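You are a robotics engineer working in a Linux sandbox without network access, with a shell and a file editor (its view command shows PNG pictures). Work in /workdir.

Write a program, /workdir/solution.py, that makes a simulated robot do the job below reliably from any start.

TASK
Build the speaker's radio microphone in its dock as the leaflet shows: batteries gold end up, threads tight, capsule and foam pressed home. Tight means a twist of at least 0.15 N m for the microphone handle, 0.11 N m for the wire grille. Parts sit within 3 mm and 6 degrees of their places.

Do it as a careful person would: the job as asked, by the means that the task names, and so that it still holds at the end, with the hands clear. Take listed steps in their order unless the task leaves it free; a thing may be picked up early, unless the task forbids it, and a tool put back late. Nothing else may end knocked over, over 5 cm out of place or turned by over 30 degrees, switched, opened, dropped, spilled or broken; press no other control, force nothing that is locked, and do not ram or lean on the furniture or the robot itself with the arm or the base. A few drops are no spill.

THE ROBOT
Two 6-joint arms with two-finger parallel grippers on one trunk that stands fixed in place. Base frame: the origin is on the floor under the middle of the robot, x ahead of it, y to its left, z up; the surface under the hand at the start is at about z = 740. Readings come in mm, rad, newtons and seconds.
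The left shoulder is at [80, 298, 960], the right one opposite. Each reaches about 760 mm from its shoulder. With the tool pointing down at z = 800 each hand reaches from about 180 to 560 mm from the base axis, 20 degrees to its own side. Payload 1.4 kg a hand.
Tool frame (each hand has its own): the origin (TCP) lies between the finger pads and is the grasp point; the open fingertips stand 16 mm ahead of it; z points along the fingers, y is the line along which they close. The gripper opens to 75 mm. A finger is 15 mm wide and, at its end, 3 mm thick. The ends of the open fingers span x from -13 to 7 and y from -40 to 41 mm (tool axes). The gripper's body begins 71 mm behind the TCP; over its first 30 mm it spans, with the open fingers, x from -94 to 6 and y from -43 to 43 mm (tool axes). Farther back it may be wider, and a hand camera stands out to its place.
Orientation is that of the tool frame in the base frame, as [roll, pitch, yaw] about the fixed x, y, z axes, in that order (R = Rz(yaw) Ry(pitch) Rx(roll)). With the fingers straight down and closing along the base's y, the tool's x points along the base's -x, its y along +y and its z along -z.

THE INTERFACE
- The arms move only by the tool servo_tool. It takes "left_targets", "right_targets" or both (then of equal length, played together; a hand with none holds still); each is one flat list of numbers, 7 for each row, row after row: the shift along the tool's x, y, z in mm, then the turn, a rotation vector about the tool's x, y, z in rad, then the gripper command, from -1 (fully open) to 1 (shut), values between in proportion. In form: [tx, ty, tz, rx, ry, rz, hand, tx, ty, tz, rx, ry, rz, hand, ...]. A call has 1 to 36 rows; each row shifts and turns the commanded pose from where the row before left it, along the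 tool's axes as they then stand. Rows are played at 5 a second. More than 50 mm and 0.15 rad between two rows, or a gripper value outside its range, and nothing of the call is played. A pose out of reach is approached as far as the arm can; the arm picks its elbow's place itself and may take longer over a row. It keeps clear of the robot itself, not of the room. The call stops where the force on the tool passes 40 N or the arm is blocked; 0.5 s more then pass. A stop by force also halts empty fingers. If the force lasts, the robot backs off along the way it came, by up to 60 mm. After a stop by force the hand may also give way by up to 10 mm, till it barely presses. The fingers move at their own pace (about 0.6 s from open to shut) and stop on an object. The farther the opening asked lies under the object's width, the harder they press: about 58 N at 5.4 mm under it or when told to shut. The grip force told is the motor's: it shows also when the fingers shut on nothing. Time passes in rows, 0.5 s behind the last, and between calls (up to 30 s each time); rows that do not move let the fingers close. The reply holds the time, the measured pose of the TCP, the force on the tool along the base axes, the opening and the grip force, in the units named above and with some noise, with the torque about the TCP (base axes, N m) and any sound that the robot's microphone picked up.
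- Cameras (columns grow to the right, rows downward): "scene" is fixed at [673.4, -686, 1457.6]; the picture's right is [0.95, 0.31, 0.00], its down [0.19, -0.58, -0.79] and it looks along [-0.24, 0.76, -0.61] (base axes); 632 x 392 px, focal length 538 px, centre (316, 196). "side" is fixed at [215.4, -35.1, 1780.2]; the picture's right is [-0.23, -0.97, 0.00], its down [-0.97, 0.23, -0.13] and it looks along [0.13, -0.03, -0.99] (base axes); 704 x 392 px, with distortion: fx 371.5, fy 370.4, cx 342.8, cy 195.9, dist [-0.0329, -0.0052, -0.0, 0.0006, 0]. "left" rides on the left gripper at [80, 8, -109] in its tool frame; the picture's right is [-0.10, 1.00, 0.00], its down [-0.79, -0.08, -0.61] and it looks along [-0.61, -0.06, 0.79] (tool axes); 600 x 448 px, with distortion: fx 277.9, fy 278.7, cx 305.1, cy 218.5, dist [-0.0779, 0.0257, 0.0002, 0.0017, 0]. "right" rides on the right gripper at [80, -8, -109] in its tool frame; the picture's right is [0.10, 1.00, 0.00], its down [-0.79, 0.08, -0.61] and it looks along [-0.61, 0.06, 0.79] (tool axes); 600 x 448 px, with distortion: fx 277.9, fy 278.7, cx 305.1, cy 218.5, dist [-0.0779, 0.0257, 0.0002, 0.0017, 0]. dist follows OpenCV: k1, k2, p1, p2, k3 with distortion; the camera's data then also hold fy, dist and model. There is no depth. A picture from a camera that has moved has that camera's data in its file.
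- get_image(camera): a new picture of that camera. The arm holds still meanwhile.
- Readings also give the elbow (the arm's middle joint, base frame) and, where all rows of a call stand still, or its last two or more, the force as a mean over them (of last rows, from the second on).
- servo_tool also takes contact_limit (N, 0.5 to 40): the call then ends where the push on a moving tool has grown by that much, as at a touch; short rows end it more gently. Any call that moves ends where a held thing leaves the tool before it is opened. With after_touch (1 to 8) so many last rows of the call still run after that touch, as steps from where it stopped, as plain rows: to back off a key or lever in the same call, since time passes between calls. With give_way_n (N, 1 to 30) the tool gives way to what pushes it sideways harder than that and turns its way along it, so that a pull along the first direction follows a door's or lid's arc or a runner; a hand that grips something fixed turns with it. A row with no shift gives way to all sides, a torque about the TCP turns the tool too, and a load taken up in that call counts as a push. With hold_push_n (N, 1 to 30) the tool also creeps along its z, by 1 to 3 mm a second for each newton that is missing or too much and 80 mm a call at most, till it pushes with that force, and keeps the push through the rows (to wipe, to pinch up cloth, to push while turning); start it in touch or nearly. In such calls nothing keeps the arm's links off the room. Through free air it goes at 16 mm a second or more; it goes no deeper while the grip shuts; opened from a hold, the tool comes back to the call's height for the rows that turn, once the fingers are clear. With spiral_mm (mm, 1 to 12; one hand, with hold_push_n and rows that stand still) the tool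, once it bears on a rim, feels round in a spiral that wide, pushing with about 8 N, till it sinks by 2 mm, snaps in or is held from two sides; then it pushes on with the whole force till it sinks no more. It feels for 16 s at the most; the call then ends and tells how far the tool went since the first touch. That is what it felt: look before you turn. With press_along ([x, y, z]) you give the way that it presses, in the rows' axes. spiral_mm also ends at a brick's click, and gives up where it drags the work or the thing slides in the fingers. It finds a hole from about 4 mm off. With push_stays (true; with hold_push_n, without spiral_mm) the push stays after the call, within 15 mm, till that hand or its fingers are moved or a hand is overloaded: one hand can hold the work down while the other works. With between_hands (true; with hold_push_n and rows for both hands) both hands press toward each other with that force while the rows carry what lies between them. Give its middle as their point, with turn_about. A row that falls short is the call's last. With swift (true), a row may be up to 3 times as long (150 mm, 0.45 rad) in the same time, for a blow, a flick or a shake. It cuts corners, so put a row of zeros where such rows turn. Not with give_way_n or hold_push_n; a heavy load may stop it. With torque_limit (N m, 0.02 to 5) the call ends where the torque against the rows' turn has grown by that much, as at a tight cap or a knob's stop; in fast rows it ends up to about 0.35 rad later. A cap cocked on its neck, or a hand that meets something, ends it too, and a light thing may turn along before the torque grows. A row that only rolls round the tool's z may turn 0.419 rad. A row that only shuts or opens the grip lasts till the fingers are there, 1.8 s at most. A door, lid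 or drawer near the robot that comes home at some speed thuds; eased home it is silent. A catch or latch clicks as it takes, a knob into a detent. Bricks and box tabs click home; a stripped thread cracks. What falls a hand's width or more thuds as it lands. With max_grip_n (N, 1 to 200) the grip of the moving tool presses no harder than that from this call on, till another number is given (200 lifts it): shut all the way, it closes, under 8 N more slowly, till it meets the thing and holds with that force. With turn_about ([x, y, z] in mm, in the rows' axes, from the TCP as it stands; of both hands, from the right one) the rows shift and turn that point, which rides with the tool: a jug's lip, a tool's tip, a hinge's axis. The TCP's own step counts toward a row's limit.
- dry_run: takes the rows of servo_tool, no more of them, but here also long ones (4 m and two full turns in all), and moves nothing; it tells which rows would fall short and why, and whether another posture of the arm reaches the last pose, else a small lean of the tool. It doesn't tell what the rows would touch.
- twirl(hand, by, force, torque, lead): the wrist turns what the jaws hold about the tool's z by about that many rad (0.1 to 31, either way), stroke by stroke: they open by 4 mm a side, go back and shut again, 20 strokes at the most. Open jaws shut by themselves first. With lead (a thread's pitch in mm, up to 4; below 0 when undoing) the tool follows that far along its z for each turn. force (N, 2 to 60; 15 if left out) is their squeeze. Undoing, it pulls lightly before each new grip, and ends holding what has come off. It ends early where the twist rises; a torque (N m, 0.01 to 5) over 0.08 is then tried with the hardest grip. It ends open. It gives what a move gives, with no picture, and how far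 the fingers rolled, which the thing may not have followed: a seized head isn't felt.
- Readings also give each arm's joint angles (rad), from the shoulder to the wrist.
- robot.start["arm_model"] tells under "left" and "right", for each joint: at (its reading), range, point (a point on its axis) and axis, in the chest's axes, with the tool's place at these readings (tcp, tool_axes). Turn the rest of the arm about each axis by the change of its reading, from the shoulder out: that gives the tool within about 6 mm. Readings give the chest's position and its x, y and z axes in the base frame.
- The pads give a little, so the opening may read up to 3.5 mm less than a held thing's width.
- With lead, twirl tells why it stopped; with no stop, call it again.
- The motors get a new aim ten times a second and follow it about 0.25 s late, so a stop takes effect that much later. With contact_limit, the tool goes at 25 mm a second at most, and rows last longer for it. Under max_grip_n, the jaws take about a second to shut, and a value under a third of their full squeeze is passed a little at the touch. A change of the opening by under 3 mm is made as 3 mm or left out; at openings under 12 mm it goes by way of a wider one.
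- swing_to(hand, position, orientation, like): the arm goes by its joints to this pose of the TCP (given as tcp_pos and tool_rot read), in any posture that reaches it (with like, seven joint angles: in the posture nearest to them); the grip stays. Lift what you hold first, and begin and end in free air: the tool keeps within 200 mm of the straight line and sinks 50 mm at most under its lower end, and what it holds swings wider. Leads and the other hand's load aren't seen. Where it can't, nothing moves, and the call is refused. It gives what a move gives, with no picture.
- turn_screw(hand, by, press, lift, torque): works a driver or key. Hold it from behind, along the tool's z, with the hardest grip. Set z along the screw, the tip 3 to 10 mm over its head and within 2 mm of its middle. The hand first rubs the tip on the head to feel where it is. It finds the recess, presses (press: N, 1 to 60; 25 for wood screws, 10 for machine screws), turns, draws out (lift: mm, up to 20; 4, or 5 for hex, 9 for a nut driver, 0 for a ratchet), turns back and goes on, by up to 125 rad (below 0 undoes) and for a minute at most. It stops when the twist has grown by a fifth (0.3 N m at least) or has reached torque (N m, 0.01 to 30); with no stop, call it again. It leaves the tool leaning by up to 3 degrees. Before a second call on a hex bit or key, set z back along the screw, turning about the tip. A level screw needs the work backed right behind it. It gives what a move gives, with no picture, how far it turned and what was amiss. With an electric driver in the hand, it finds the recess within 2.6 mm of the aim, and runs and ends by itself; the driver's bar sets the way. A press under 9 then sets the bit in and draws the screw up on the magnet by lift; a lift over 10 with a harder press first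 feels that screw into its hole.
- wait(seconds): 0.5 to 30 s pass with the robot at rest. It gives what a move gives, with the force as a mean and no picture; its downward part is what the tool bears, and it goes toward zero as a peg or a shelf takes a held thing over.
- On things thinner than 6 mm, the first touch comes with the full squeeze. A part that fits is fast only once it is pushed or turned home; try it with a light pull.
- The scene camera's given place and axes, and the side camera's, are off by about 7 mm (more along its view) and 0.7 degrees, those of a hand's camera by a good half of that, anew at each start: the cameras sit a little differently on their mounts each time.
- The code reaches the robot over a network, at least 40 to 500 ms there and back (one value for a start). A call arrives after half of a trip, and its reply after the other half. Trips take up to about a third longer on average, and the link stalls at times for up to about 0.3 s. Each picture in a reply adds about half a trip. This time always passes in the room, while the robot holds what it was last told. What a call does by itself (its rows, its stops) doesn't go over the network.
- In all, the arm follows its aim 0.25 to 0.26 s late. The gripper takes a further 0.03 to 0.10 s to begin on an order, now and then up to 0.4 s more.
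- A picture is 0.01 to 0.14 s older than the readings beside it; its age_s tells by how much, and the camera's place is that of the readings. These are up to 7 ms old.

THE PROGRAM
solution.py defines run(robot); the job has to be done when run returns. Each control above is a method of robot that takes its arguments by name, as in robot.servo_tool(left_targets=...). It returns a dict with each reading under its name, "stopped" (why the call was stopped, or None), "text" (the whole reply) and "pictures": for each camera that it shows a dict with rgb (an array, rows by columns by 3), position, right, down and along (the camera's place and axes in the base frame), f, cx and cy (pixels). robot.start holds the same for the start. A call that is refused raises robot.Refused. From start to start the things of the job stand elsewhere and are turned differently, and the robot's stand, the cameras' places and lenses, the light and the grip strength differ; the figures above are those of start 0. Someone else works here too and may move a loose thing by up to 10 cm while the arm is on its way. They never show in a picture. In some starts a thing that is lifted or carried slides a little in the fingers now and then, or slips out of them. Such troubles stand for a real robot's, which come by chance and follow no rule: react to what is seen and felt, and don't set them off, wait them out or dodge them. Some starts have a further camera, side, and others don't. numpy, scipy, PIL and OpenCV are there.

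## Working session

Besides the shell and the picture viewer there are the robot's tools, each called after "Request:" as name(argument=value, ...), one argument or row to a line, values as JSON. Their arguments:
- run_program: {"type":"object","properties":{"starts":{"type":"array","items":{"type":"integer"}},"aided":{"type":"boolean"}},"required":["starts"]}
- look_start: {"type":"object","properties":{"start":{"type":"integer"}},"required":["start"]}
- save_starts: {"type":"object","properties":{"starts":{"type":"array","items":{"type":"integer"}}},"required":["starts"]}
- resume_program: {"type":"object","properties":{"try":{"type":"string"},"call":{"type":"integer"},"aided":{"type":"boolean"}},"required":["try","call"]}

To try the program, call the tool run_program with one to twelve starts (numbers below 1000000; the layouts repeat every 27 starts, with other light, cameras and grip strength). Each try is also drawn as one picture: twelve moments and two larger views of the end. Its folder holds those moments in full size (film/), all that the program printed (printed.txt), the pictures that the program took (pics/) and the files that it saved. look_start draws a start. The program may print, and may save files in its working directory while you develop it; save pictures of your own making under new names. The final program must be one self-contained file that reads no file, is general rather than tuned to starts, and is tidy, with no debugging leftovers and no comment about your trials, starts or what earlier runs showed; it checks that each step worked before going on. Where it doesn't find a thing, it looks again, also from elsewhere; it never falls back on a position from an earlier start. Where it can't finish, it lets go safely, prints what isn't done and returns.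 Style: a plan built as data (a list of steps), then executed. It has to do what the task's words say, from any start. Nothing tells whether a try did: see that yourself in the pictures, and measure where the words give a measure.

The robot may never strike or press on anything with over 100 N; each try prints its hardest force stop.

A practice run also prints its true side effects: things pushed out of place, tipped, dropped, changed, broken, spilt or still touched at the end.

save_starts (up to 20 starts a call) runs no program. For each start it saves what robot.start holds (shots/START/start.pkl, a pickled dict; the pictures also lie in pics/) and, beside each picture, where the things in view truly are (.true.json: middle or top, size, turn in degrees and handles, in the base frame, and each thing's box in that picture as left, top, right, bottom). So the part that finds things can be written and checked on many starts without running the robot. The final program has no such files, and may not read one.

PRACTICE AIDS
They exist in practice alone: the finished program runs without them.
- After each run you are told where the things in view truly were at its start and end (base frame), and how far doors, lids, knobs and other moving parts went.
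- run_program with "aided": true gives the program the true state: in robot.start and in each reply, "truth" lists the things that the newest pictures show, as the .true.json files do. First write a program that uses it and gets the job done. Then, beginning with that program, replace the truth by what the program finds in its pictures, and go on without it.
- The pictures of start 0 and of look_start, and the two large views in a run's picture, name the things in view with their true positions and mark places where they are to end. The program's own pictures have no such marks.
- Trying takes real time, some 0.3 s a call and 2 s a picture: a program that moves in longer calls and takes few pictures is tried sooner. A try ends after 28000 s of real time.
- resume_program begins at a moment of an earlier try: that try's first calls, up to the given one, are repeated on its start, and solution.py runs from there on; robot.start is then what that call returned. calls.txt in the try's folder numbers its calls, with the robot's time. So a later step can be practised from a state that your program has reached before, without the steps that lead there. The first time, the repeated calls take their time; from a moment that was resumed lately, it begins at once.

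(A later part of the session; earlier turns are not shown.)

```bash
cd /workdir && cat src/a_geo.py src/b_chain.py src/c_shapes.py
```

```text
from collections import namedtuple

import cv2
import numpy as np
from scipy.spatial.transform import Rotation

TABLE = 740.0
X, Y, Z = np.eye(3)


# ---------------------------------------------------------------- frames

def rot(v):
    return Rotation.from_rotvec(v).as_matrix()


def rotvec(R):
    return Rotation.from_matrix(R).as_rotvec()


def frame(p=(0, 0, 0), R=np.eye(3)):
    p, R = np.asarray(p, float), np.asarray(R, float)
    T = np.zeros(np.broadcast_shapes(p.shape[:-1], R.shape[:-2]) + (4, 4))
    T[..., :3, :3], T[..., :3, 3], T[..., 3, 3] = R, p, 1
    return T


def turn(axis, angle, about=np.zeros(3)):
    R = rot(np.asarray(angle, float)[..., None] * axis)
    return frame(about - R @ about, R)


def inv(T):
    R = np.swapaxes(T[..., :3, :3], -1, -2)
    return frame(-(R @ T[..., :3, 3:])[..., 0], R)


def apply(T, P):
    P = np.asarray(P, float)
    if P.ndim == 1:
        return T[..., :3, :3] @ P + T[..., :3, 3]
    return P @ np.swapaxes(T[..., :3, :3], -1, -2) + T[..., None, :3, 3]


def norm(v):
    return np.linalg.norm(v, axis=-1)


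def unit(v):
    return v / (norm(v)[..., None] + 1e-12)


def step(d):
    """The frame that a shift and a rotation vector make."""
    return frame(d[:3], rot(d[3:]))


def unstep(T):
    return np.r_[T[:3, 3], rotvec(T[:3, :3])]


def adjoint(T):
    """Carries a small step from the axes of T into the axes that T is given in."""
    R = T[:3, :3]
    return np.block([[R, np.cross(T[:3, 3], R.T).T], [np.zeros((3, 3)), R]])


DOWN = turn(Y, np.pi)
# ---------------------------------------------------------------- arm kinematics

JOINTS = [0, 1, 3, 4, 5, 6]


class Chain:
    """One arm: a swivel, three parallel hinges and a two-axis wrist."""

    def __init__(self, model, chest):
        self.at = np.array(model['at'])[JOINTS]
        self.axes = unit(np.array(model['axis'])[JOINTS])
        self.points = np.array(model['point'])[JOINTS] + chest
        self.low, self.high = np.array(model['range'])[JOINTS].T
        self.tool = frame(np.add(model['tcp'], chest), rot(rotvec(np.transpose(model['tool_axes']))))
        self.foot = self.points[0]
        self.wrist = self.points[4] + self.axes[4] * (self.axes[4] @ (self.points[5] - self.points[4]))
        self.plane = frame(self.foot, np.c_[np.cross(self.axes[1], Z), self.axes[1], Z])

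    def links(self, q):
        T, out = np.eye(4), []
        for i in range(6):
            T = T @ turn(self.axes[i], q[..., i] - self.at[i], self.points[i])
            out.append(T)
        return out

    def fk(self, q):
        return self.links(q)[-1] @ self.tool

    def twists(self, q):
        """Each joint's motion as a small step in base axes, one column a joint."""
        L = self.links(q)
        return np.array([adjoint(L[i]) @ np.r_[np.cross(self.points[i], self.axes[i]), self.axes[i]]
                         for i in range(6)]).T

    def weight(self, q):
        """A rough gravity torque on each joint, N m."""
        L, P = self.links(q), self.points
        masses = [(1, (P[1] + P[2]) / 2, 1.5), (2, (P[2] + P[3]) / 2, 1.), (3, P[4], .45), (4, P[5], .4),
                  (5, apply(self.tool, [-35, 0, -90]), .7)]
        tw = self.twists(q)
        torque = np.zeros(6)
        for link, centre, kg in masses:
            rise = (tw[:3] + np.cross(tw[3:].T, apply(L[link], centre)).T)[2]
            torque[:link + 1] -= kg * 9.81e-3 * rise[:link + 1]
        return torque

    def ik(self, T):
        """Joint angles for tool poses, elbow up; not a number where the wrist is out of reach."""
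        to_plane = inv(self.plane)
        W = apply(to_plane @ T, apply(inv(self.tool), self.wrist))
        swivel = np.arctan2(W[..., 1], W[..., 0])
        a = self.axes @ self.plane[:3, :3]
        rest = np.c_[a[4], np.cross(a[5], a[4]), a[5]]
        R = (turn(Z, -swivel) @ to_plane @ T @ inv(self.tool) @ self.plane)[..., :3, :3]
        lean = np.arcsin(np.clip(a[5, 1], -1, 1))
        z = R @ a[5]
        side = np.arcsin(np.clip(z[..., 1], -1, 1))
        pitch = (np.arctan2(z[..., 0], z[..., 2]) - np.arctan2(a[5, 0], a[5, 2]) + np.pi) % (2 * np.pi) - np.pi
        yaw = (side - lean) * np.sign(np.cross(a[4], a[5])[1])
        spin = rest.T @ (turn(a[4], -yaw) @ turn(Y, -pitch))[..., :3, :3] @ R @ rest
        roll = np.arctan2(spin[..., 1, 0], spin[..., 0, 0])
        shoulder, elbow, hinge, wrist = (complex(p[2], p[0]) for p in apply(to_plane, [*self.points[1:4], self.wrist]))
        goal = W[..., 2] + 1j * np.hypot(W[..., 0], W[..., 1]) - (wrist - hinge) * np.exp(1j * pitch) - shoulder
        upper, fore = elbow - shoulder, hinge - elbow
        with np.errstate(invalid='ignore'):
            bend = np.arccos((abs(goal) ** 2 - abs(upper) ** 2 - abs(fore) ** 2) / (2 * abs(upper) * abs(fore)))
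        bend = bend - np.angle(fore / upper)
        lift = np.angle(goal * np.conj(upper + fore * np.exp(1j * bend)))
        q = self.at + np.stack([swivel * a[0, 2], lift, bend, pitch - lift - bend, yaw, roll], -1)
        middle = (self.low + self.high) / 2
        return (q - middle + np.pi) % (2 * np.pi) - np.pi + middle

    def room(self, q):
        """How far the joints are from their nearest stop, rad."""
        return np.nan_to_num(np.minimum(q - self.low, self.high - q).min(-1), nan=-1.)
# ---------------------------------------------------------------- shapes

class Convex:
    """A convex solid spanned by a stack of polygons. Each edge keeps the normals of its two faces."""

    def __init__(self, rings, hollow=False):
        V = np.array(rings, float)
        W = np.roll(V, -1, 1)
        n = V.shape[1]
        side = unit(np.cross(W[1:] - V[:-1], V[1:] - W[:-1]))
        self.normals = np.vstack([side.reshape(-1, 3), -Z, Z])
        self.offsets = (self.normals * np.vstack([V[:-1].reshape(-1, 3), V[0, 0], V[-1, 0]])).sum(1)
        self.points = V.reshape(-1, 3)
        wall = -side if hollow else side
        faces = np.concatenate([np.tile(-Z, (1, n, 1)), wall, np.tile(Z, (1, n, 1))])
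        groups = [(V, W, faces[:-1], faces[1:]), (V[:-1], V[1:], wall, np.roll(wall, 1, 1))]
        self.edges = np.concatenate([np.stack(g, 2).reshape(-1, 4, 3) for g in groups])
        low, high = self.points.min(0), self.points.max(0)
        self.middle, self.half, self.round = (low + high) / 2, (high - low) / 2, n > 4

    def span(self, eye, rays, margin):
        """The stretch of each ray that lies inside."""
        a, b = self.offsets + margin - self.normals @ eye, rays @ self.normals.T
        t = a / np.where(np.abs(b) < 1e-9, 1e-9, b)
        return np.maximum(np.where(b < 0, t, 0).max(1), 0), np.minimum(np.where(b >= 0, t, 1).min(1), 1)

    def gap(self, P):
        """Distance to the enclosing cylinder or box."""
        d = np.abs(P - self.middle)
        if self.round:
            out = np.hypot(d[..., 0], d[..., 1]) - self.half[0]
        else:
            out = np.maximum(d[..., 0] - self.half[0], d[..., 1] - self.half[1])
        up = d[..., 2] - self.half[2]
        return np.hypot(np.maximum(out, 0), np.maximum(up, 0)) + np.minimum(np.maximum(out, up), 0)


def lathe(profile, n=40, x=0., hollow=False):
    a = (np.arange(n) + .5) * 2 * np.pi / n
    grow = 1 + (np.pi / n) ** 2 / 3 * (n > 6)
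    return Convex([np.c_[x + grow * r * np.cos(a), grow * r * np.sin(a), np.full(n, z)] for r, z in profile], hollow)


def tube(r, z0, z1):
    return lathe([(r, z0), (r, z1)])


def bore(r, z0, z1, x=0.):
    return lathe([(r, z0), (r, z1)], 32, x, True)


def loft(levels, hollow=False):
    return Convex([[(x0, y0, z), (x1, y0, z), (x1, y1, z), (x0, y1, z)] for x0, x1, y0, y1, z in levels], hollow)


def block(w, d, z0, z1, x=0., hollow=False):
    return loft([(x - w / 2, x + w / 2, -d / 2, d / 2, z) for z in (z0, z1)], hollow)


def dome(r, z0, height):
    return [(max(r * np.cos(a), .3), z0 + height * np.sin(a)) for a in np.linspace(0, np.pi / 2, 9)]


def stripe(r, z):
    edges = tube(r, z, z + 1).edges[:40].copy()
    edges[:, 2] = edges[:, 3]
    edges[:, 3] *= .5
    return edges


class Shape:
    """Solids less holes, upright on the origin. It looks the same `folds` times in a turn; 0 is round."""

    def __init__(self, solids, holes=(), lines=(), folds=0):
        self.solids, self.holes, self.folds = solids, holes, folds
        self.edges = np.concatenate([c.edges for c in (*solids, *holes)] + list(lines))
        self.sharp = (self.edges[:, 2] * self.edges[:, 3]).sum(1) < .8
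        self.points = np.vstack([c.points for c in solids])
        self.middle = (self.points.min(0) + self.points.max(0)) / 2
        self.size = norm(self.points - self.middle).max()
        self.height, self.radius = self.points[:, 2].max(), norm(self.points[:, :2]).max()
        ring = turn(Z, np.arange(12) * np.pi / 6)[:, :3, 0]
        self.skin = np.vstack([c.middle + ring * c.half + t * c.half[2] * Z for c in solids
                               for t in np.linspace(-1, 1, int(c.half[2] / 12) + 2)])

    def gap(self, P):
        return np.min([c.gap(P) for c in self.solids], 0)

    def hides(self, eye, P, margin=-.05):
        rays, depth = P - eye, np.zeros(len(P))
        gaps = [h.span(eye, rays, -margin) for h in self.holes]
        for solid in self.solids:
            a, b = solid.span(eye, rays, margin)
            depth += np.maximum(b - a, 0)
            for c, d in gaps:
                depth -= np.maximum(np.minimum(b, d) - np.maximum(a, c), 0)
        return depth * norm(rays) > .3

    def outline(self, eye, spacing):
        """Points on the edges that the eye sees, the edges' directions, and which of them are contours."""
        A, B, n1, n2 = self.edges.transpose(1, 0, 2)
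        f1, f2 = ((eye - A) * n1).sum(1) > 0, ((eye - A) * n2).sum(1) > 0
        shown = (f1 != f2) | (self.sharp & f1)
        A, D, contour = A[shown], (B - A)[shown], (f1 != f2)[shown]
        run = np.r_[0, np.cumsum(norm(np.cross(D, unit(A - eye))))]
        s = np.arange(spacing / 2, run[-1], spacing)
        k = np.searchsorted(run, s) - 1
        P = A[k] + D[k] * ((s - run[k]) / (run[k + 1] - run[k]))[:, None]
        keep = ~self.hides(eye, P)
        return P[keep], unit(D[k[keep]]), contour[k[keep]]


def finger(side):
    levels = [(-94, 7, 3.6, 30, -71), (-64.96, 6.95, 3.64, 23.32, -50),
              (-28.37, 6.58, .69, 7.53, -11.31), (-5.74, 6.6, -.04, 2.76, 15.2)]
    levels = [(x0, x1, *sorted((side * y0, side * y1)), z) for x0, x1, y0, y1, z in levels]
    return Shape([loft(levels[i:i + 2]) for i in range(3)], folds=1)


SHAPES = {
    'dock': Shape([lathe([(55.8, 0), (55.8, 12.3), (54.4, 14.1), (33.9, 17.9)], 56), lathe([(33.9, 17.9), (29.7, 29.8)])],
                  [block(24.25, 16.25, 8, 29.8, hollow=True)], folds=2),
    'barrel': Shape([block(23.1, 15.4, 0, 22), tube(18, 22, 67), tube(16.66, 67, 77)],
                    [bore(7.06, 40, 77, x) for x in (-7.97, 7.97)], folds=2),
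    'battery': Shape([tube(6.71, 0, 48.6)], lines=[stripe(6.71, 34.8)]),
    'handle': Shape([lathe([(18.6, 0), (19.2, 78.1)]), tube(15.2, 78.1, 104.7)], [bore(5.9, 95, 104.7), bore(17, 0, 40)]),
    'six-sided ring': Shape([lathe([(25.44, 0), (25.44, 8)], 6)], [bore(15.9, 0, 8)], folds=6),
    'channel ring': Shape([tube(19.84, 0, 7.8)], [bore(16.07, 0, 7.8)]),
    'capsule': Shape([tube(5.79, 0, 8), tube(11.18, 8, 29.8)]),
    'grille': Shape([tube(18.8, 0, 12.6), lathe([(18, 12.6), (21.7, 18.7), (23.2, 23.4), *dome(23.7, 28.25, 23.7)], 32)]),
    'foam': Shape([lathe([(28.9, 0), *dome(29.45, 23, 25)], 32)]),
    'cell holder': Shape([block(150, 60, 0, 26)], folds=2),
    'capsule holder': Shape([block(43.7, 43.7, 0, 15.5)], [bore(6.3, 5, 15.5)], folds=4),
}
FINGERS = {side: finger(side) for side in (-1, 1)}
PALM = Shape([block(100, 86, -101, -71, -44), lathe([(30, -200), (30, -101)], 12, -44)], folds=1)
```

```bash
cd /workdir && cat src/d_picture.py src/e_belief.py
```

```text
# ---------------------------------------------------------------- pictures

OPPONENT = np.array([[.4, .4, .4], [.85, -.85, 0], [.5, .5, -1]], np.float32)


class Picture:
    def __init__(self, data):
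        self.rgb = data['rgb']
        self.focal = np.array([data['f'], data.get('fy', data['f'])])
        self.centre = np.array([data['cx'], data['cy']]) - .5
        self.lens = np.array(data.get('dist', np.zeros(5)), float)
        self.size = np.array(self.rgb.shape[1::-1])
        self.tones = cv2.GaussianBlur(self.rgb.astype(np.float32) @ OPPONENT.T, (0, 0), .7)
        self.slants = None

    def pixel(self, P):
        depth = np.maximum(P[..., 2], 1.)
        x, y = P[..., 0] / depth, P[..., 1] / depth
        k1, k2, p1, p2, k3 = self.lens
        r = np.minimum(x * x + y * y, 3.)
        d = 1 + r * (k1 + r * (k2 + r * k3))
        return self.centre + self.focal * np.stack([x * d + 2 * p1 * x * y + p2 * (r + 2 * x * x),
                                                    y * d + 2 * p2 * x * y + p1 * (r + 2 * y * y)], -1)

    def ray(self, uv):
        P = np.concatenate([(uv - self.centre) / self.focal, np.ones_like(uv[..., :1])], -1)
        for _ in range(6):
            P[..., :2] += (uv - self.pixel(P)) / self.focal
        return P

    def inside(self, uv, rim=3):
        return ((uv > rim) & (uv < self.size - 1 - rim)).all(-1)

    def flow(self, M, P):
        """How the pixels of a thing's points move with a small step of that thing: points by 2 by 6."""
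        Q = apply(M, P)
        G = (self.pixel(Q[:, None] + .05 * M[:3, :3].T) - self.pixel(Q)[:, None]).transpose(0, 2, 1) / .05
        return np.concatenate([G, np.cross(P[:, None], G)], 2)

    @staticmethod
    def sample(image, uv):
        uv = uv.astype(np.float32)
        return cv2.remap(image, uv[..., 0], uv[..., 1], cv2.INTER_LINEAR, borderMode=cv2.BORDER_REPLICATE)

    def find_edges(self, uv, normals, reach):
        """Along each normal, the offset of the most telling colour step, and its strength."""
        s = np.arange(-reach - 1.5, reach + 1.51, .5)
        line = uv[:, None] + s[:, None] * normals[:, None]
        along = (normals[:, ::-1] * [1, -1])[:, None]
        profile = sum(self.sample(self.tones, line + k * along) for k in (-1, 0, 1)) / 3
        g = norm(profile[:, 2:] - profile[:, :-2])
        peak = (g[:, 1:-1] >= g[:, :-2]) & (g[:, 1:-1] > g[:, 2:])
        merit = np.sqrt(g[:, 1:-1]) * peak * np.exp(-.5 * (s[2:-2] / (.6 * reach)) ** 2)
        i, k = np.arange(len(uv)), merit.argmax(1) + 1
        a, b, c = g[i, k - 1], g[i, k], g[i, k + 1]
        return s[k + 1] + .25 * np.clip((a - c) / np.minimum(a - 2 * b + c, -1e-6), -1, 1), b * (merit.max(1) > 0)

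    def match(self, uv, normals, reach):
        """How well an outline fits the picture's edges at each shift of up to `reach` pixels."""
        if self.slants is None:
            gx, gy = (cv2.Sobel(self.tones, -1, *order, scale=.125) for order in ((1, 0), (0, 1)))
            xx, xy, yy = (gx * gx).sum(2), (gx * gy).sum(2), (gy * gy).sum(2)
            total = xx + yy + 1e-6
            shares = [(np.cos(a) ** 2 * xx + np.sin(2 * a) * xy + np.sin(a) ** 2 * yy) / total
                      for a in np.arange(12) * np.pi / 12]
            self.slants = np.array([cv2.GaussianBlur((share ** 4 * np.sqrt(total / (total + 36))).astype(np.float32),
                                                     (0, 0), .8) for share in shares])
        slant = np.round(np.arctan2(normals[:, 1], normals[:, 0]) * 12 / np.pi).astype(int) % 12
        s = np.arange(-reach, reach + 1)
        u, v = (np.clip(np.round(uv[:, [i]]).astype(int) + s, 0, self.size[i] - 1) for i in (0, 1))
        return self.slants[slant[:, None, None], v[:, :, None], u[:, None, :]].mean(0)
# ---------------------------------------------------------------- what is where

class Belief:
    """One Kalman filter over the arms' reading errors, the cameras' mounts and the poses of all things."""

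    def __init__(self):
        self.cov, self.members = np.zeros((0, 0)), []

    def enrol(self, member, count):
        self.cov = np.pad(self.cov, (0, count))
        self.members.append(member)
        return slice(len(self.cov) - count, len(self.cov))

    def relation(self, thing, other):
        """How a change of the state steps the thing, in its own axes, against the other."""
        J = thing.jacobian() - (other.jacobian() if other else 0)
        return adjoint(inv(thing.world())) @ J

    def doubt(self, thing, other):
        H = self.relation(thing, other)
        return H @ self.cov @ H.T

    def fuse(self, H, information, pull):
        PH = self.cov @ H.T
        gain = PH @ np.linalg.inv(np.eye(len(H)) + information @ H @ PH)
        self.cov = self.cov - gain @ information @ PH.T
        self.cov = (self.cov + self.cov.T) / 2
        for member in self.members:
            member.correct(gain @ pull)


class Thing:
    """A rigid thing with a pose on its parent: a hand, another thing, or None for the room."""

    def __init__(self, belief, name, shape=None, pose=None, parent=None):
        self.belief, self.name, self.shape, self.pose, self.parent = belief, name, shape, pose, parent
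        self.slot = belief.enrol(self, 6)
        self.sightings, self.misses = 0, 0

    def world(self):
        return self.parent.world() @ self.pose if self.parent else self.pose

    def middle(self):
        return apply(self.world(), self.shape.middle)

    def jacobian(self):
        J = self.parent.jacobian() if self.parent else np.zeros((6, len(self.belief.cov)))
        J[:, self.slot] += adjoint(self.world())
        return J

    def correct(self, change):
        if self.pose is not None:
            self.pose = self.pose @ step(change[self.slot])

    def put(self, parent, pose, sigma, axes=None):
        self.parent, self.pose, self.misses = parent, pose, 0
        self.belief.cov[self.slot] = self.belief.cov[:, self.slot] = 0
        self.loosen(sigma, axes)

    def loosen(self, sigma, axes=None):
        """Adds doubt: shifts and turns about `axes`, a frame on the parent; by default the thing's own."""
        A = np.eye(6) if axes is None else adjoint(inv(self.pose) @ axes)
        self.belief.cov[self.slot, self.slot] += A * np.square(sigma) @ A.T

    def lay(self, pose, spread, twist):
        """Takes the thing to rest on the table near that pose."""
        self.put(None, pose, [spread, spread, .2, .003, .003, twist], frame(apply(pose, self.shape.middle)))


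Outline = namedtuple('Outline', 'points pixels normals flow contour share')
Fit = namedtuple('Fit', 'step information pull score share count')


class View:
    """A picture from a hand's camera, laid over the belief."""

    def __init__(self, picture, camera, bodies):
        self.picture, self.camera, self.bodies, self.belief = picture, camera, bodies, camera.belief

    def placed(self, thing):
        return inv(self.camera.world()) @ thing.world()

    def blockers(self, thing):
        """The other bodies that may stand in the line of sight."""
        to_camera = inv(self.camera.world())
        middle = apply(to_camera, thing.middle())
        found = []
        for body in self.bodies:
            if body is not thing and body.pose is not None:
                M = to_camera @ body.world()
                c = apply(M, body.shape.middle)
                t = np.clip(c @ middle / (middle @ middle), 0, 1)
                if norm(c - t * middle) < body.shape.size + t * thing.shape.size + 10:
                    found.append((body.shape, inv(M)))
        return found

    def hidden(self, P, blockers):
        out = np.zeros(len(P), bool)
        for shape, M in blockers:
            out |= shape.hides(M[:3, 3], apply(M, P), 1.)
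        return out

    def outline(self, shape, M, blockers, spacing=2.5):
        pic, middle = self.picture, apply(M, shape.middle)
        if middle[2] < 50 or not pic.inside(pic.pixel(middle), -shape.size * pic.focal[0] / middle[2]):
            return None
        P, D, contour = shape.outline(inv(M)[:3, 3], spacing * middle[2] / pic.focal[0])
        if shape.height < 16 and shape.folds == 1:
            keep = contour & (P[:, 2] > -38) & ((np.abs(D[:, 2]) > .1) | (P[:, 2] > 0))
            P, D, contour = P[keep], D[keep], contour[keep]
        uv = pic.pixel(apply(M, P))
        keep = pic.inside(uv) & ~self.hidden(apply(M, P), blockers)
        if keep.sum() < 8:
            return None
        P, D, uv = P[keep], D[keep], uv[keep]
        normals = unit(pic.pixel(apply(M, P + .1 * D)) - uv)[:, ::-1] * [-1, 1]
        flow = (pic.flow(M, P) * normals[:, :, None]).sum(1)
        flow[:, 5] *= shape.folds > 0
        return Outline(P, uv, normals, flow, contour[keep], keep.mean())

    def search(self, pixels, normals, doubt):
        """The likeliest shift of an outline whose place in the picture has that covariance."""
        reach = int(min(3.5 * np.sqrt(np.linalg.eigvalsh(doubt)[1]) + 2, 60))
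        shifts = np.stack(np.meshgrid(*[np.arange(-reach, reach + 1)] * 2), -1)
        distance = (shifts @ np.linalg.inv(doubt + np.eye(2)) * shifts).sum(-1)
        score = self.picture.match(pixels, normals, reach) * (1 - np.minimum(distance, 100) / 100)
        return shifts.reshape(-1, 2)[score.argmax()].astype(float), score.max()

    def align(self, things):
        """Turns a camera that is still poorly known till all outlines fit at once."""
        things = [t for t in things if t.pose is not None and self.outline(t.shape, self.placed(t), self.blockers(t), 8)]
        if len(things) < 2:
            return
        anchor = min(things, key=lambda t: np.trace(self.belief.doubt(t, self.camera)[3:5, 3:5]))
        M = self.placed(anchor)
        G = self.picture.flow(M, anchor.shape.middle[None])[0]
        doubt = G @ self.belief.doubt(anchor, self.camera) @ G.T
        if np.trace(doubt) < 2 * 4 ** 2:
            return
        best, best_score = None, 0
        for roll in np.radians(np.arange(-8, 8.1, 2)):
            C = turn(Z, roll)
            for wide in (doubt, 9 * np.eye(2)):
                lines = [o for o in (self.outline(t.shape, C @ self.placed(t), self.blockers(t), 7) for t in things) if o]
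                if not lines:
                    break
                pixels = np.vstack([o.pixels for o in lines])
                shift, score = self.search(pixels, np.vstack([o.normals for o in lines]), wide)
                a, b = unit(self.picture.ray(pixels.mean(0) + np.array([0 * shift, shift])))
                C = frame(R=rot(np.cross(a, b))) @ C
            if lines and score > best_score:
                best, best_score = C, score
        if best_score > .2:
            goals = [self.picture.pixel(apply(best @ self.placed(t), t.shape.middle)) for t in things]
            for thing, goal in zip(things, goals):
                M = self.placed(thing)
                H = self.picture.flow(M, thing.shape.middle[None])[0] @ self.belief.relation(thing, self.camera)
                self.belief.fuse(H, np.eye(2) / 6 ** 2, (goal - self.picture.pixel(apply(M, thing.shape.middle))) / 6 ** 2)

    def fit(self, thing, searching=True):
        """Fits the thing's edges to the picture, from where the belief has it."""
        shape, M, blockers = thing.shape, self.placed(thing), self.blockers(thing)
        line = self.outline(shape, M, blockers)
        if line is None:
            return None
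        S = self.belief.doubt(thing, self.camera)
        G = self.picture.flow(M, line.points.mean(0)[None])[0]
        doubt, d = G @ S @ G.T, np.zeros(6)
        if searching and np.trace(doubt) > 2:
            d = S @ G.T @ np.linalg.solve(doubt + .1 * np.eye(2), self.search(line.pixels, line.normals, doubt)[0])
        unsure = np.sqrt((line.flow @ S * line.flow).sum(1).max())
        for reach in (5, 4, 3, 3, 2, 2)[0 if unsure > 2 else 3:]:
            line = self.outline(shape, M @ step(d), blockers)
            if line is None:
                return None
            offset, strength = self.picture.find_edges(line.pixels, line.normals, reach)
            goal = offset + line.flow @ d
            for _ in range(3):
                miss = goal - line.flow @ d
                weight = 4 * strength ** 2 / (strength ** 2 + 25) / (1 + (miss / (.2 * reach)) ** 2)
                information, pull = line.flow.T * weight @ line.flow, line.flow.T @ (weight * goal)
                d = S @ np.linalg.solve(np.eye(6) + information @ S, pull)
        hits = (np.abs(goal - line.flow @ d) < .8) * strength ** 2 / (strength ** 2 + 16)
        return Fit(d, information, pull, np.average(hits, weights=1. + 2 * line.contour), line.share, len(hits))

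    def adopt(self, thing, fit):
        """Fuses a fit, allowing for the errors that all edges of a thing share."""
        M = self.placed(thing)
        middle = apply(M, thing.shape.middle)
        mm = .12 * norm(middle) / self.picture.focal[0]
        angle = mm / min(thing.shape.size, 1.5 * thing.shape.radius)
        sight = M[:3, :3].T @ unit(middle)
        shared = np.diag([mm] * 3 + [angle] * 3) ** 2
        shared[:3, :3] += np.outer(sight, sight) * (1.5 * angle * norm(middle)) ** 2
        A = adjoint(frame(thing.shape.middle))
        soften = np.linalg.inv(np.eye(6) + fit.information @ A @ shared @ A.T)
        self.belief.fuse(self.belief.relation(thing, self.camera), soften @ fit.information, soften @ fit.pull)
```

```bash
cd /workdir && cat src/f_arm.py src/g_cell.py
```

```text
# ---------------------------------------------------------------- an arm and its hand

MOUNTS = {'left': frame([80.2, 8., -109.4], rot([-.4963, -.5472, 1.6014])),
          'right': frame([80.2, -7.9, -108.4], rot([-.5334, -.4836, 1.4152]))}
FULL_OPENING = 75.
WEIGHTS = {'dock': 3.2}
DEAD_BAND = np.array([3, 13, 4, 2, 3.5, 4.5]) * 1e-3
STIFFNESS = np.array([80, 80, 80, 10, 10, 10])
OFFSET_DOUBT = np.array([12, 15, 15, 60, 25, 45]) * 1e-3
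SAG, SAG_DOUBT = np.array([0, 1, 1, 8, 8, 0]) * 1e-3, np.array([0, 2, 3, 6, 6, 6]) * 1e-3
SLOP = np.array([1.8, 1, 1, 1.5, 1.5, 2]) * 1e-3


def hand_balls(opening):
    """Spheres that fill the hand, in tool axes: x, y, z, radius."""
    balls = [(x, y, -86, 16) for x in (-79, -56, -32, -9) for y in (-28, 0, 28)]
    balls += [(-44, 0, -120, 31), (-44, 0, -160, 34), (86, 0, -117, 24)] + [(x, 0, -120, 8) for x in (5, 25, 45)]
    for z, back, inner, r in ((13.7, -5.7, 0, 1.5), (7, -12, .2, 2.1), (-1, -19, .4, 2.7), (-11, -28, .7, 3.5),
                              (-22, -39, 1.5, 5), (-35, -51, 2.5, 7), (-50, -70, 3.6, 10), (-63, -94, 3.6, 13)):
        for x in np.linspace(back + r, 6.7 - r, 2 if z > 10 else 3 if z > -5 else 4):
            balls += [(x, side * (opening / 2 + inner + r), z, r) for side in (-1, 1)]
    return np.array(balls, float)


class Arm:
    """Joint angles `q` here are the links' true angles; `reading` is what the motors tell."""

    def __init__(self, name, start, belief):
        self.name, self.belief, self.side = name, belief, 1 if name == 'left' else -1
        self.chain = Chain(start['arm_model'][name], start['chest position'])
        self.base = Thing(belief, 'base')
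        self.base.put(None, frame(self.chain.foot), [12, 10, 6, .008, .012, .002])
        self.slot = belief.enrol(self, 18)
        belief.cov[self.slot, self.slot] = np.diag(np.r_[OFFSET_DOUBT, SAG_DOUBT, SLOP] ** 2)
        self.errors, self.usual_weight = np.r_[np.zeros(6), SAG, np.zeros(6)], self.chain.weight(self.chain.at)
        self.camera = Thing(belief, 'camera')
        self.camera.put(self, MOUNTS[name], [2.5, 2.5, 4.5, .005, .005, .005])
        self.fingers = {side: Thing(belief, 'finger', shape, frame(), self) for side, shape in FINGERS.items()}
        self.palm = Thing(belief, 'palm', PALM, frame(), self)
        self.reading, self.load, self.opening, self.camera_offsets = self.chain.at, None, FULL_OPENING, []
        self.read(start)
        self.read_camera(start['pictures'][name])
        self.aim, self.lag, self.droop = self.reading, np.zeros(6), np.zeros(6)

    def read(self, reply):
        name = self.name
        self.width, self.force = reply[name + '_gripper_width'], np.array(reply[name + '_force'])
        self.told = frame(reply[name + '_tcp_pos'], Rotation.from_euler('xyz', reply[name + '_tool_rot']).as_matrix())
        for side, thing in self.fingers.items():
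            thing.pose = frame([0, side * self.width / 2, 0])
        joints, finer = np.array(reply[name + '_joint angles'])[JOINTS], self.chain.ik(self.told)
        self.moved_to(finer if np.abs(finer - joints).max() < .01 else joints)

    def read_camera(self, data):
        """The camera's place tells whether the arm has crept since the last reading."""
        axes = rot(rotvec(np.transpose([data['right'], data['down'], data['along']])))
        told = frame(data['position'], axes) @ inv(MOUNTS[self.name])
        self.camera_offsets.append((told - self.told)[:3, 3])
        told = frame(-np.median(self.camera_offsets, 0)) @ told
        if norm(unstep(inv(self.told) @ told) * [1, 1, 1, 150, 150, 150]) > 1:
            self.moved_to(self.reading + np.nan_to_num(self.chain.ik(told) - self.chain.ik(self.told)))

    def moved_to(self, reading):
        """The slop in the joints is drawn anew, the more so the farther they went."""
        keep, slop = np.ones(len(self.belief.cov)), np.arange(self.slot.stop - 6, self.slot.stop)
        moved = np.abs(reading - self.reading).max()
        keep[slop] = np.exp(-moved / .4 - min(moved / .05, .15))
        self.errors[12:] *= keep[slop]
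        self.belief.cov *= np.outer(keep, keep)
        self.belief.cov[slop, slop] += (1 - keep[slop] ** 2) * SLOP ** 2
        self.reading, self.weight = reading, self.chain.weight(reading) - self.usual_weight
        self.correct(np.zeros(len(keep)))

    def error(self, weight):
        return self.errors[:6] + self.errors[6:12] * weight + self.errors[12:]

    def correct(self, change):
        self.errors = self.errors + change[self.slot]
        self.q = self.reading + self.error(self.weight)
        self.stand = self.base.pose @ frame(-self.chain.foot)
        self.pose, self.twists = self.fk(self.q), adjoint(self.stand) @ self.chain.twists(self.q)

    def world(self):
        return self.pose

    def jacobian(self):
        J = self.base.jacobian()
        J[:, self.slot] = np.c_[self.twists, self.twists * self.weight, self.twists]
        return J

    def fk(self, q):
        return self.stand @ self.chain.fk(q)

    def ik(self, T):
        return self.chain.ik(inv(self.stand) @ T)

    def room(self, q):
        return self.chain.room(q - self.errors[:6])

    def balls(self, q, opening):
        """Centres of the spheres that fill the hand and the links, and their radii."""
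        chain, hand = self.chain, hand_balls(opening)
        L, P = [self.stand @ T for T in chain.links(q)], chain.points
        limbs = [(3, chain.wrist + 62 * chain.axes[4], 42), (3, P[3], 52)]
        limbs += [(2, P[2] + t * (P[3] - P[2]), 42) for t in (0, .25, .5, .75)]
        limbs += [(1, P[1] + t * (P[2] - P[1]), 42) for t in (-.15, .1, .35, .6)]
        centres = np.concatenate([apply(L[5] @ chain.tool, hand[:, :3]),
                                  np.stack([apply(L[k], c) for k, c, _ in limbs], -2)], -2)
        return centres, np.r_[hand[:, 3], [r for _, _, r in limbs]]

    def strain(self, q, push):
        """How far the aims must lie off the joints to bear the load, or to press down with `push` N."""
        tool = self.chain.fk(q)
        point = apply(tool @ self.load.pose, self.load.shape.middle) if self.load else tool[:3, 3]
        force = (WEIGHTS.get(self.load.name, 0) - push if self.load else -push) * Z
        return self.chain.twists(q).T @ np.r_[force, np.cross(point, force)] / 1000 / STIFFNESS

    def aims(self, path, pace=1., push=0.):
        """The motors' aims, row by row, along a path of joint angles, with friction and droop allowed for."""
        out, at, lag = [], self.reading, self.lag
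        for q in path:
            goal = q - self.error(self.chain.weight(q) - self.usual_weight)
            lag = np.where(np.abs(goal - at) > .0025, DEAD_BAND * np.sign(goal - at), lag)
            first, last = out[-1] if out else self.aim, goal + lag + self.droop + self.strain(goal, push)
            T = self.chain.fk(np.linspace(first, last, 9))
            shift = norm(np.diff(T[:, :3, 3], axis=0)).max() * 8
            angle = norm(rotvec((inv(T[:-1]) @ T[1:])[:, :3, :3])).max() * 8
            out += list(np.linspace(first, last, int(max(shift / 40, angle / .135) / pace) + 2)[1:])
            at = goal
        return np.array(out), lag

    def rows(self, poses):
        grip = float(np.clip(1 - 2 * self.opening / FULL_OPENING, -1, 1))
        return [[*map(float, unstep(inv(a) @ b)), grip] for a, b in zip(poses, poses[1:])]
# ---------------------------------------------------------------- the robot at its table

PARTS = ['dock', 'barrel', 'battery', 'battery', 'handle', 'six-sided ring', 'channel ring', 'capsule', 'grille', 'foam']
FIXTURES = ['cell holder', 'capsule holder']
SHELF = block(250, 920, 790, 865, 45)


class Setback(Exception):
    """An attempt failed in a way that another attempt may mend."""


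class Cell:
    """Moves the arms clear of what is known, and keeps the belief up to date from pictures."""

    def __init__(self, robot):
        self.robot, self.belief = robot, Belief()
        self.arms = [Arm(name, robot.start, self.belief) for name in ('left', 'right')]
        self.things = [Thing(self.belief, name, SHAPES[name]) for name in PARTS + FIXTURES]
        self.low, self.high = np.array([150., -450.]), np.array([480., 450.])
        self.reply = robot.start

    def other(self, arm):
        return self.arms[arm is self.arms[0]]

    def call(self, control, **arguments):
        self.reply = getattr(self.robot, control)(**arguments)
        for arm in self.arms:
            arm.read(self.reply)
        return self.reply

    def play(self, arm, rows, **options):
        """Plays rows; tells why they stopped, or None."""
        for i in range(0, len(rows), 36):
            flat = [number for row in rows[i:i + 36] for number in row]
            stopped = self.call('servo_tool', **{arm.name + '_targets': flat}, **options)['stopped']
            if stopped:
                arm.aim = arm.reading
                return stopped
        return None

    def follow(self, arm, path, pace=1., free=True, push=0., **options):
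        aims, lag = arm.aims(path, pace, push)
        stopped = self.play(arm, arm.rows(arm.chain.fk(np.vstack([arm.aim, aims]))), **options)
        arm.lag = lag
        if not stopped:
            arm.aim = aims[-1]
            if free:
                miss = path[-1] - arm.q
                arm.droop = arm.droop + np.where(np.abs(miss) > .012, .9, .4) * miss
        return stopped

    def slide(self, arm, goal, pace=1., **options):
        """Moves the tool along a straight line."""
        start = arm.world()
        swing = rotvec(goal[:3, :3] @ start[:3, :3].T)
        t = np.linspace(0, 1, int(max(norm((goal - start)[:3, 3]) / 20, norm(swing) / .2)) + 2)[1:, None]
        path = arm.ik(frame(start[:3, 3] + t * (goal - start)[:3, 3], rot(t * swing) @ start[:3, :3]))
        if arm.room(path).min() < -.01:
            raise Setback(f'the {arm.name} hand does not reach')
        return self.follow(arm, path, pace, **options)

    def settle(self, arm, goal, within=1.5, tries=3):
        for _ in range(tries):
            if norm(unstep(inv(goal) @ arm.world()) * [1, 1, 1, 80, 80, 50]) > within:
                self.follow(arm, [arm.ik(goal)])

    def grip(self, arm, opening, **options):
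        arm.opening = float(np.clip(opening, 0, FULL_OPENING))
        self.play(arm, arm.rows([frame()] * 2), **options)

    def clearance(self, arm, q, opening, ignore=(), load=None, alone=False):
        """The least gap, mm, between the arm in each posture and everything else; `load` is points in tool axes."""
        P, r = arm.balls(q, opening)
        hand, own = slice(0, len(r) - 10), slice(len(r) - 4, len(r))
        gaps = [(norm(P[:, hand, None] - P[:, None, own]) - r[hand, None] - r[own]).min((1, 2))]
        if load is not None:
            P, r = np.concatenate([apply(arm.fk(q), load), P], 1), np.r_[np.zeros(len(load)), r]
        if not alone:
            other = self.other(arm)
            Q, s = other.balls(other.q, other.width)
            Q, s, big = Q[s > 9], s[s > 9], r > 9
            gaps.append((norm(P[:, big, None] - Q) - r[big, None] - s).min((1, 2)) - 25)
        x, y, height = P[..., 0], P[..., 1], P[..., 2] - TABLE
        beside = np.maximum(self.low[1] - y, y - self.high[1])
        field = np.min([(self.high[0] + 15 + .7 * height - x) * .8, np.maximum(60 - beside, height - 90)], 0)
        gaps += [(field - r).min(1), (SHELF.gap(P) - r)[:, :-4].min(1)]
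        gaps.append((height - r * np.where(r > 4, 1.4, 1))[:, r > 0].min(1) * 2 + 6)
        for thing in self.things:
            if thing.pose is not None and thing not in ignore and thing is not arm.load:
                gaps.append((thing.shape.gap(apply(inv(thing.world()), P)) - r).min(1))
        return np.min(gaps, 0)

    def route(self, arm, goal):
        """The shortest clear way by the joints to that posture, over up to two stops."""
        start, opening = arm.q, max(arm.width, arm.opening)
        load = apply(arm.load.pose, arm.load.shape.skin) if arm.load else None
        stops = []
        for q in (start, goal):
            T = arm.fk(q)
            inward = unit((arm.base.pose[:3, 3] - T[:3, 3]) * [1, 1, 0])
            stops += [arm.ik(frame(up * Z + back * inward) @ T)
                      for up, back in ((50, 0), (110, 0), (170, 0), (0, 70), (70, 70), (140, 140), (50, -60))]
            stops += [np.r_[q[0], *bends, np.pi / 2, q[5]] for bends in ((0, 1.7, 1.35), (.1, 1.25, 1.1), (.5, .85, .8))]
        stops = [q for q in stops if arm.room(q) > .02]
        ways = [[]] + [[a] for a in stops] + [[a, b] for a in stops for b in stops if a is not b]
        ways = [np.array([start, *way, goal]) for way in ways]
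        ends = self.clearance(arm, np.array([start, goal]), opening, load=load)
        best, best_slack = None, -np.inf
        for way in sorted(ways, key=lambda w: norm(np.diff(w, axis=0) * [1, 1, 1, .6, .6, .3]).sum()):
            Q = np.vstack([np.linspace(a, b, int(np.abs((b - a) * [1, 1, 1, .6, .6, .4]).max() / .04) + 2)
                           for a, b in zip(way, way[1:])])
            P = arm.fk(Q)[:, :3, 3]
            need = np.min([0 * P[:, 0] + 30, *(ends[i] - 3 + .2 * norm(P - P[i]) for i in (0, -1))], 0)
            slack = (self.clearance(arm, Q, opening, load=load) - need).min()
            if load is not None:
                slack = min(slack, (apply(arm.fk(Q), load)[..., 2].min(1) - TABLE - need + 10).min())
            if slack > best_slack:
                best, best_slack = way[1:], slack
            if slack >= 0:
                break
        if best_slack < -12:
            raise Setback(f'the {arm.name} arm has no clear way')
        return best

    def travel(self, arm, goal):
        if self.follow(arm, self.route(arm, goal)):
            raise Setback(f'the {arm.name} arm was stopped on its way')

    def park(self, arm):
        goal = arm.ik(frame(arm.base.pose[:3, 3] * [1, 1, 0] + 1010 * Z) @ turn(Z, .9 * arm.side) @ frame(240 * X) @ DOWN)
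        if np.abs(goal - arm.q).max() > .2:
            self.travel(arm, goal)

    def bodies(self):
        return self.things + [body for arm in self.arms for body in (arm.palm, *arm.fingers.values())]

    def look(self, arm):
        """Takes a picture and fuses all that is recognised in it."""
        data = self.robot.get_image(camera=arm.name)['pictures'][arm.name]
        arm.read_camera(data)
        view = View(Picture(data), arm.camera, self.bodies())
        view.seen = {}
        if not arm.load:
            for thing in arm.fingers.values():
                fit = view.fit(thing)
                if fit and fit.score > .6:
                    view.adopt(thing, fit)
        view.align(self.things)
        known = [t for t in self.things if t.pose is not None]
        for thing in sorted(known, key=lambda t: -t.shape.size / norm(apply(view.placed(t), t.shape.middle))):
            fit = view.fit(thing)
            if fit:
                view.seen[thing] = fit
                if fit.score > .45 and fit.count > 20:
                    view.adopt(thing, fit)
        return view

    def survey_poses(self, arm):
        for x, y, z, yaw, tilt in ((290, 330, 980, 0, 0), (420, 340, 980, 15, 25), (440, 190, 960, -40, 28),
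                                   (400, 30, 950, -15, 25), (280, 30, 960, -55, 0), (270, 170, 970, 15, -3)):
            yield frame([x, y * arm.side, z]) @ turn(Z, np.radians(yaw) * arm.side) @ turn(Y, -np.radians(tilt)) @ DOWN
```

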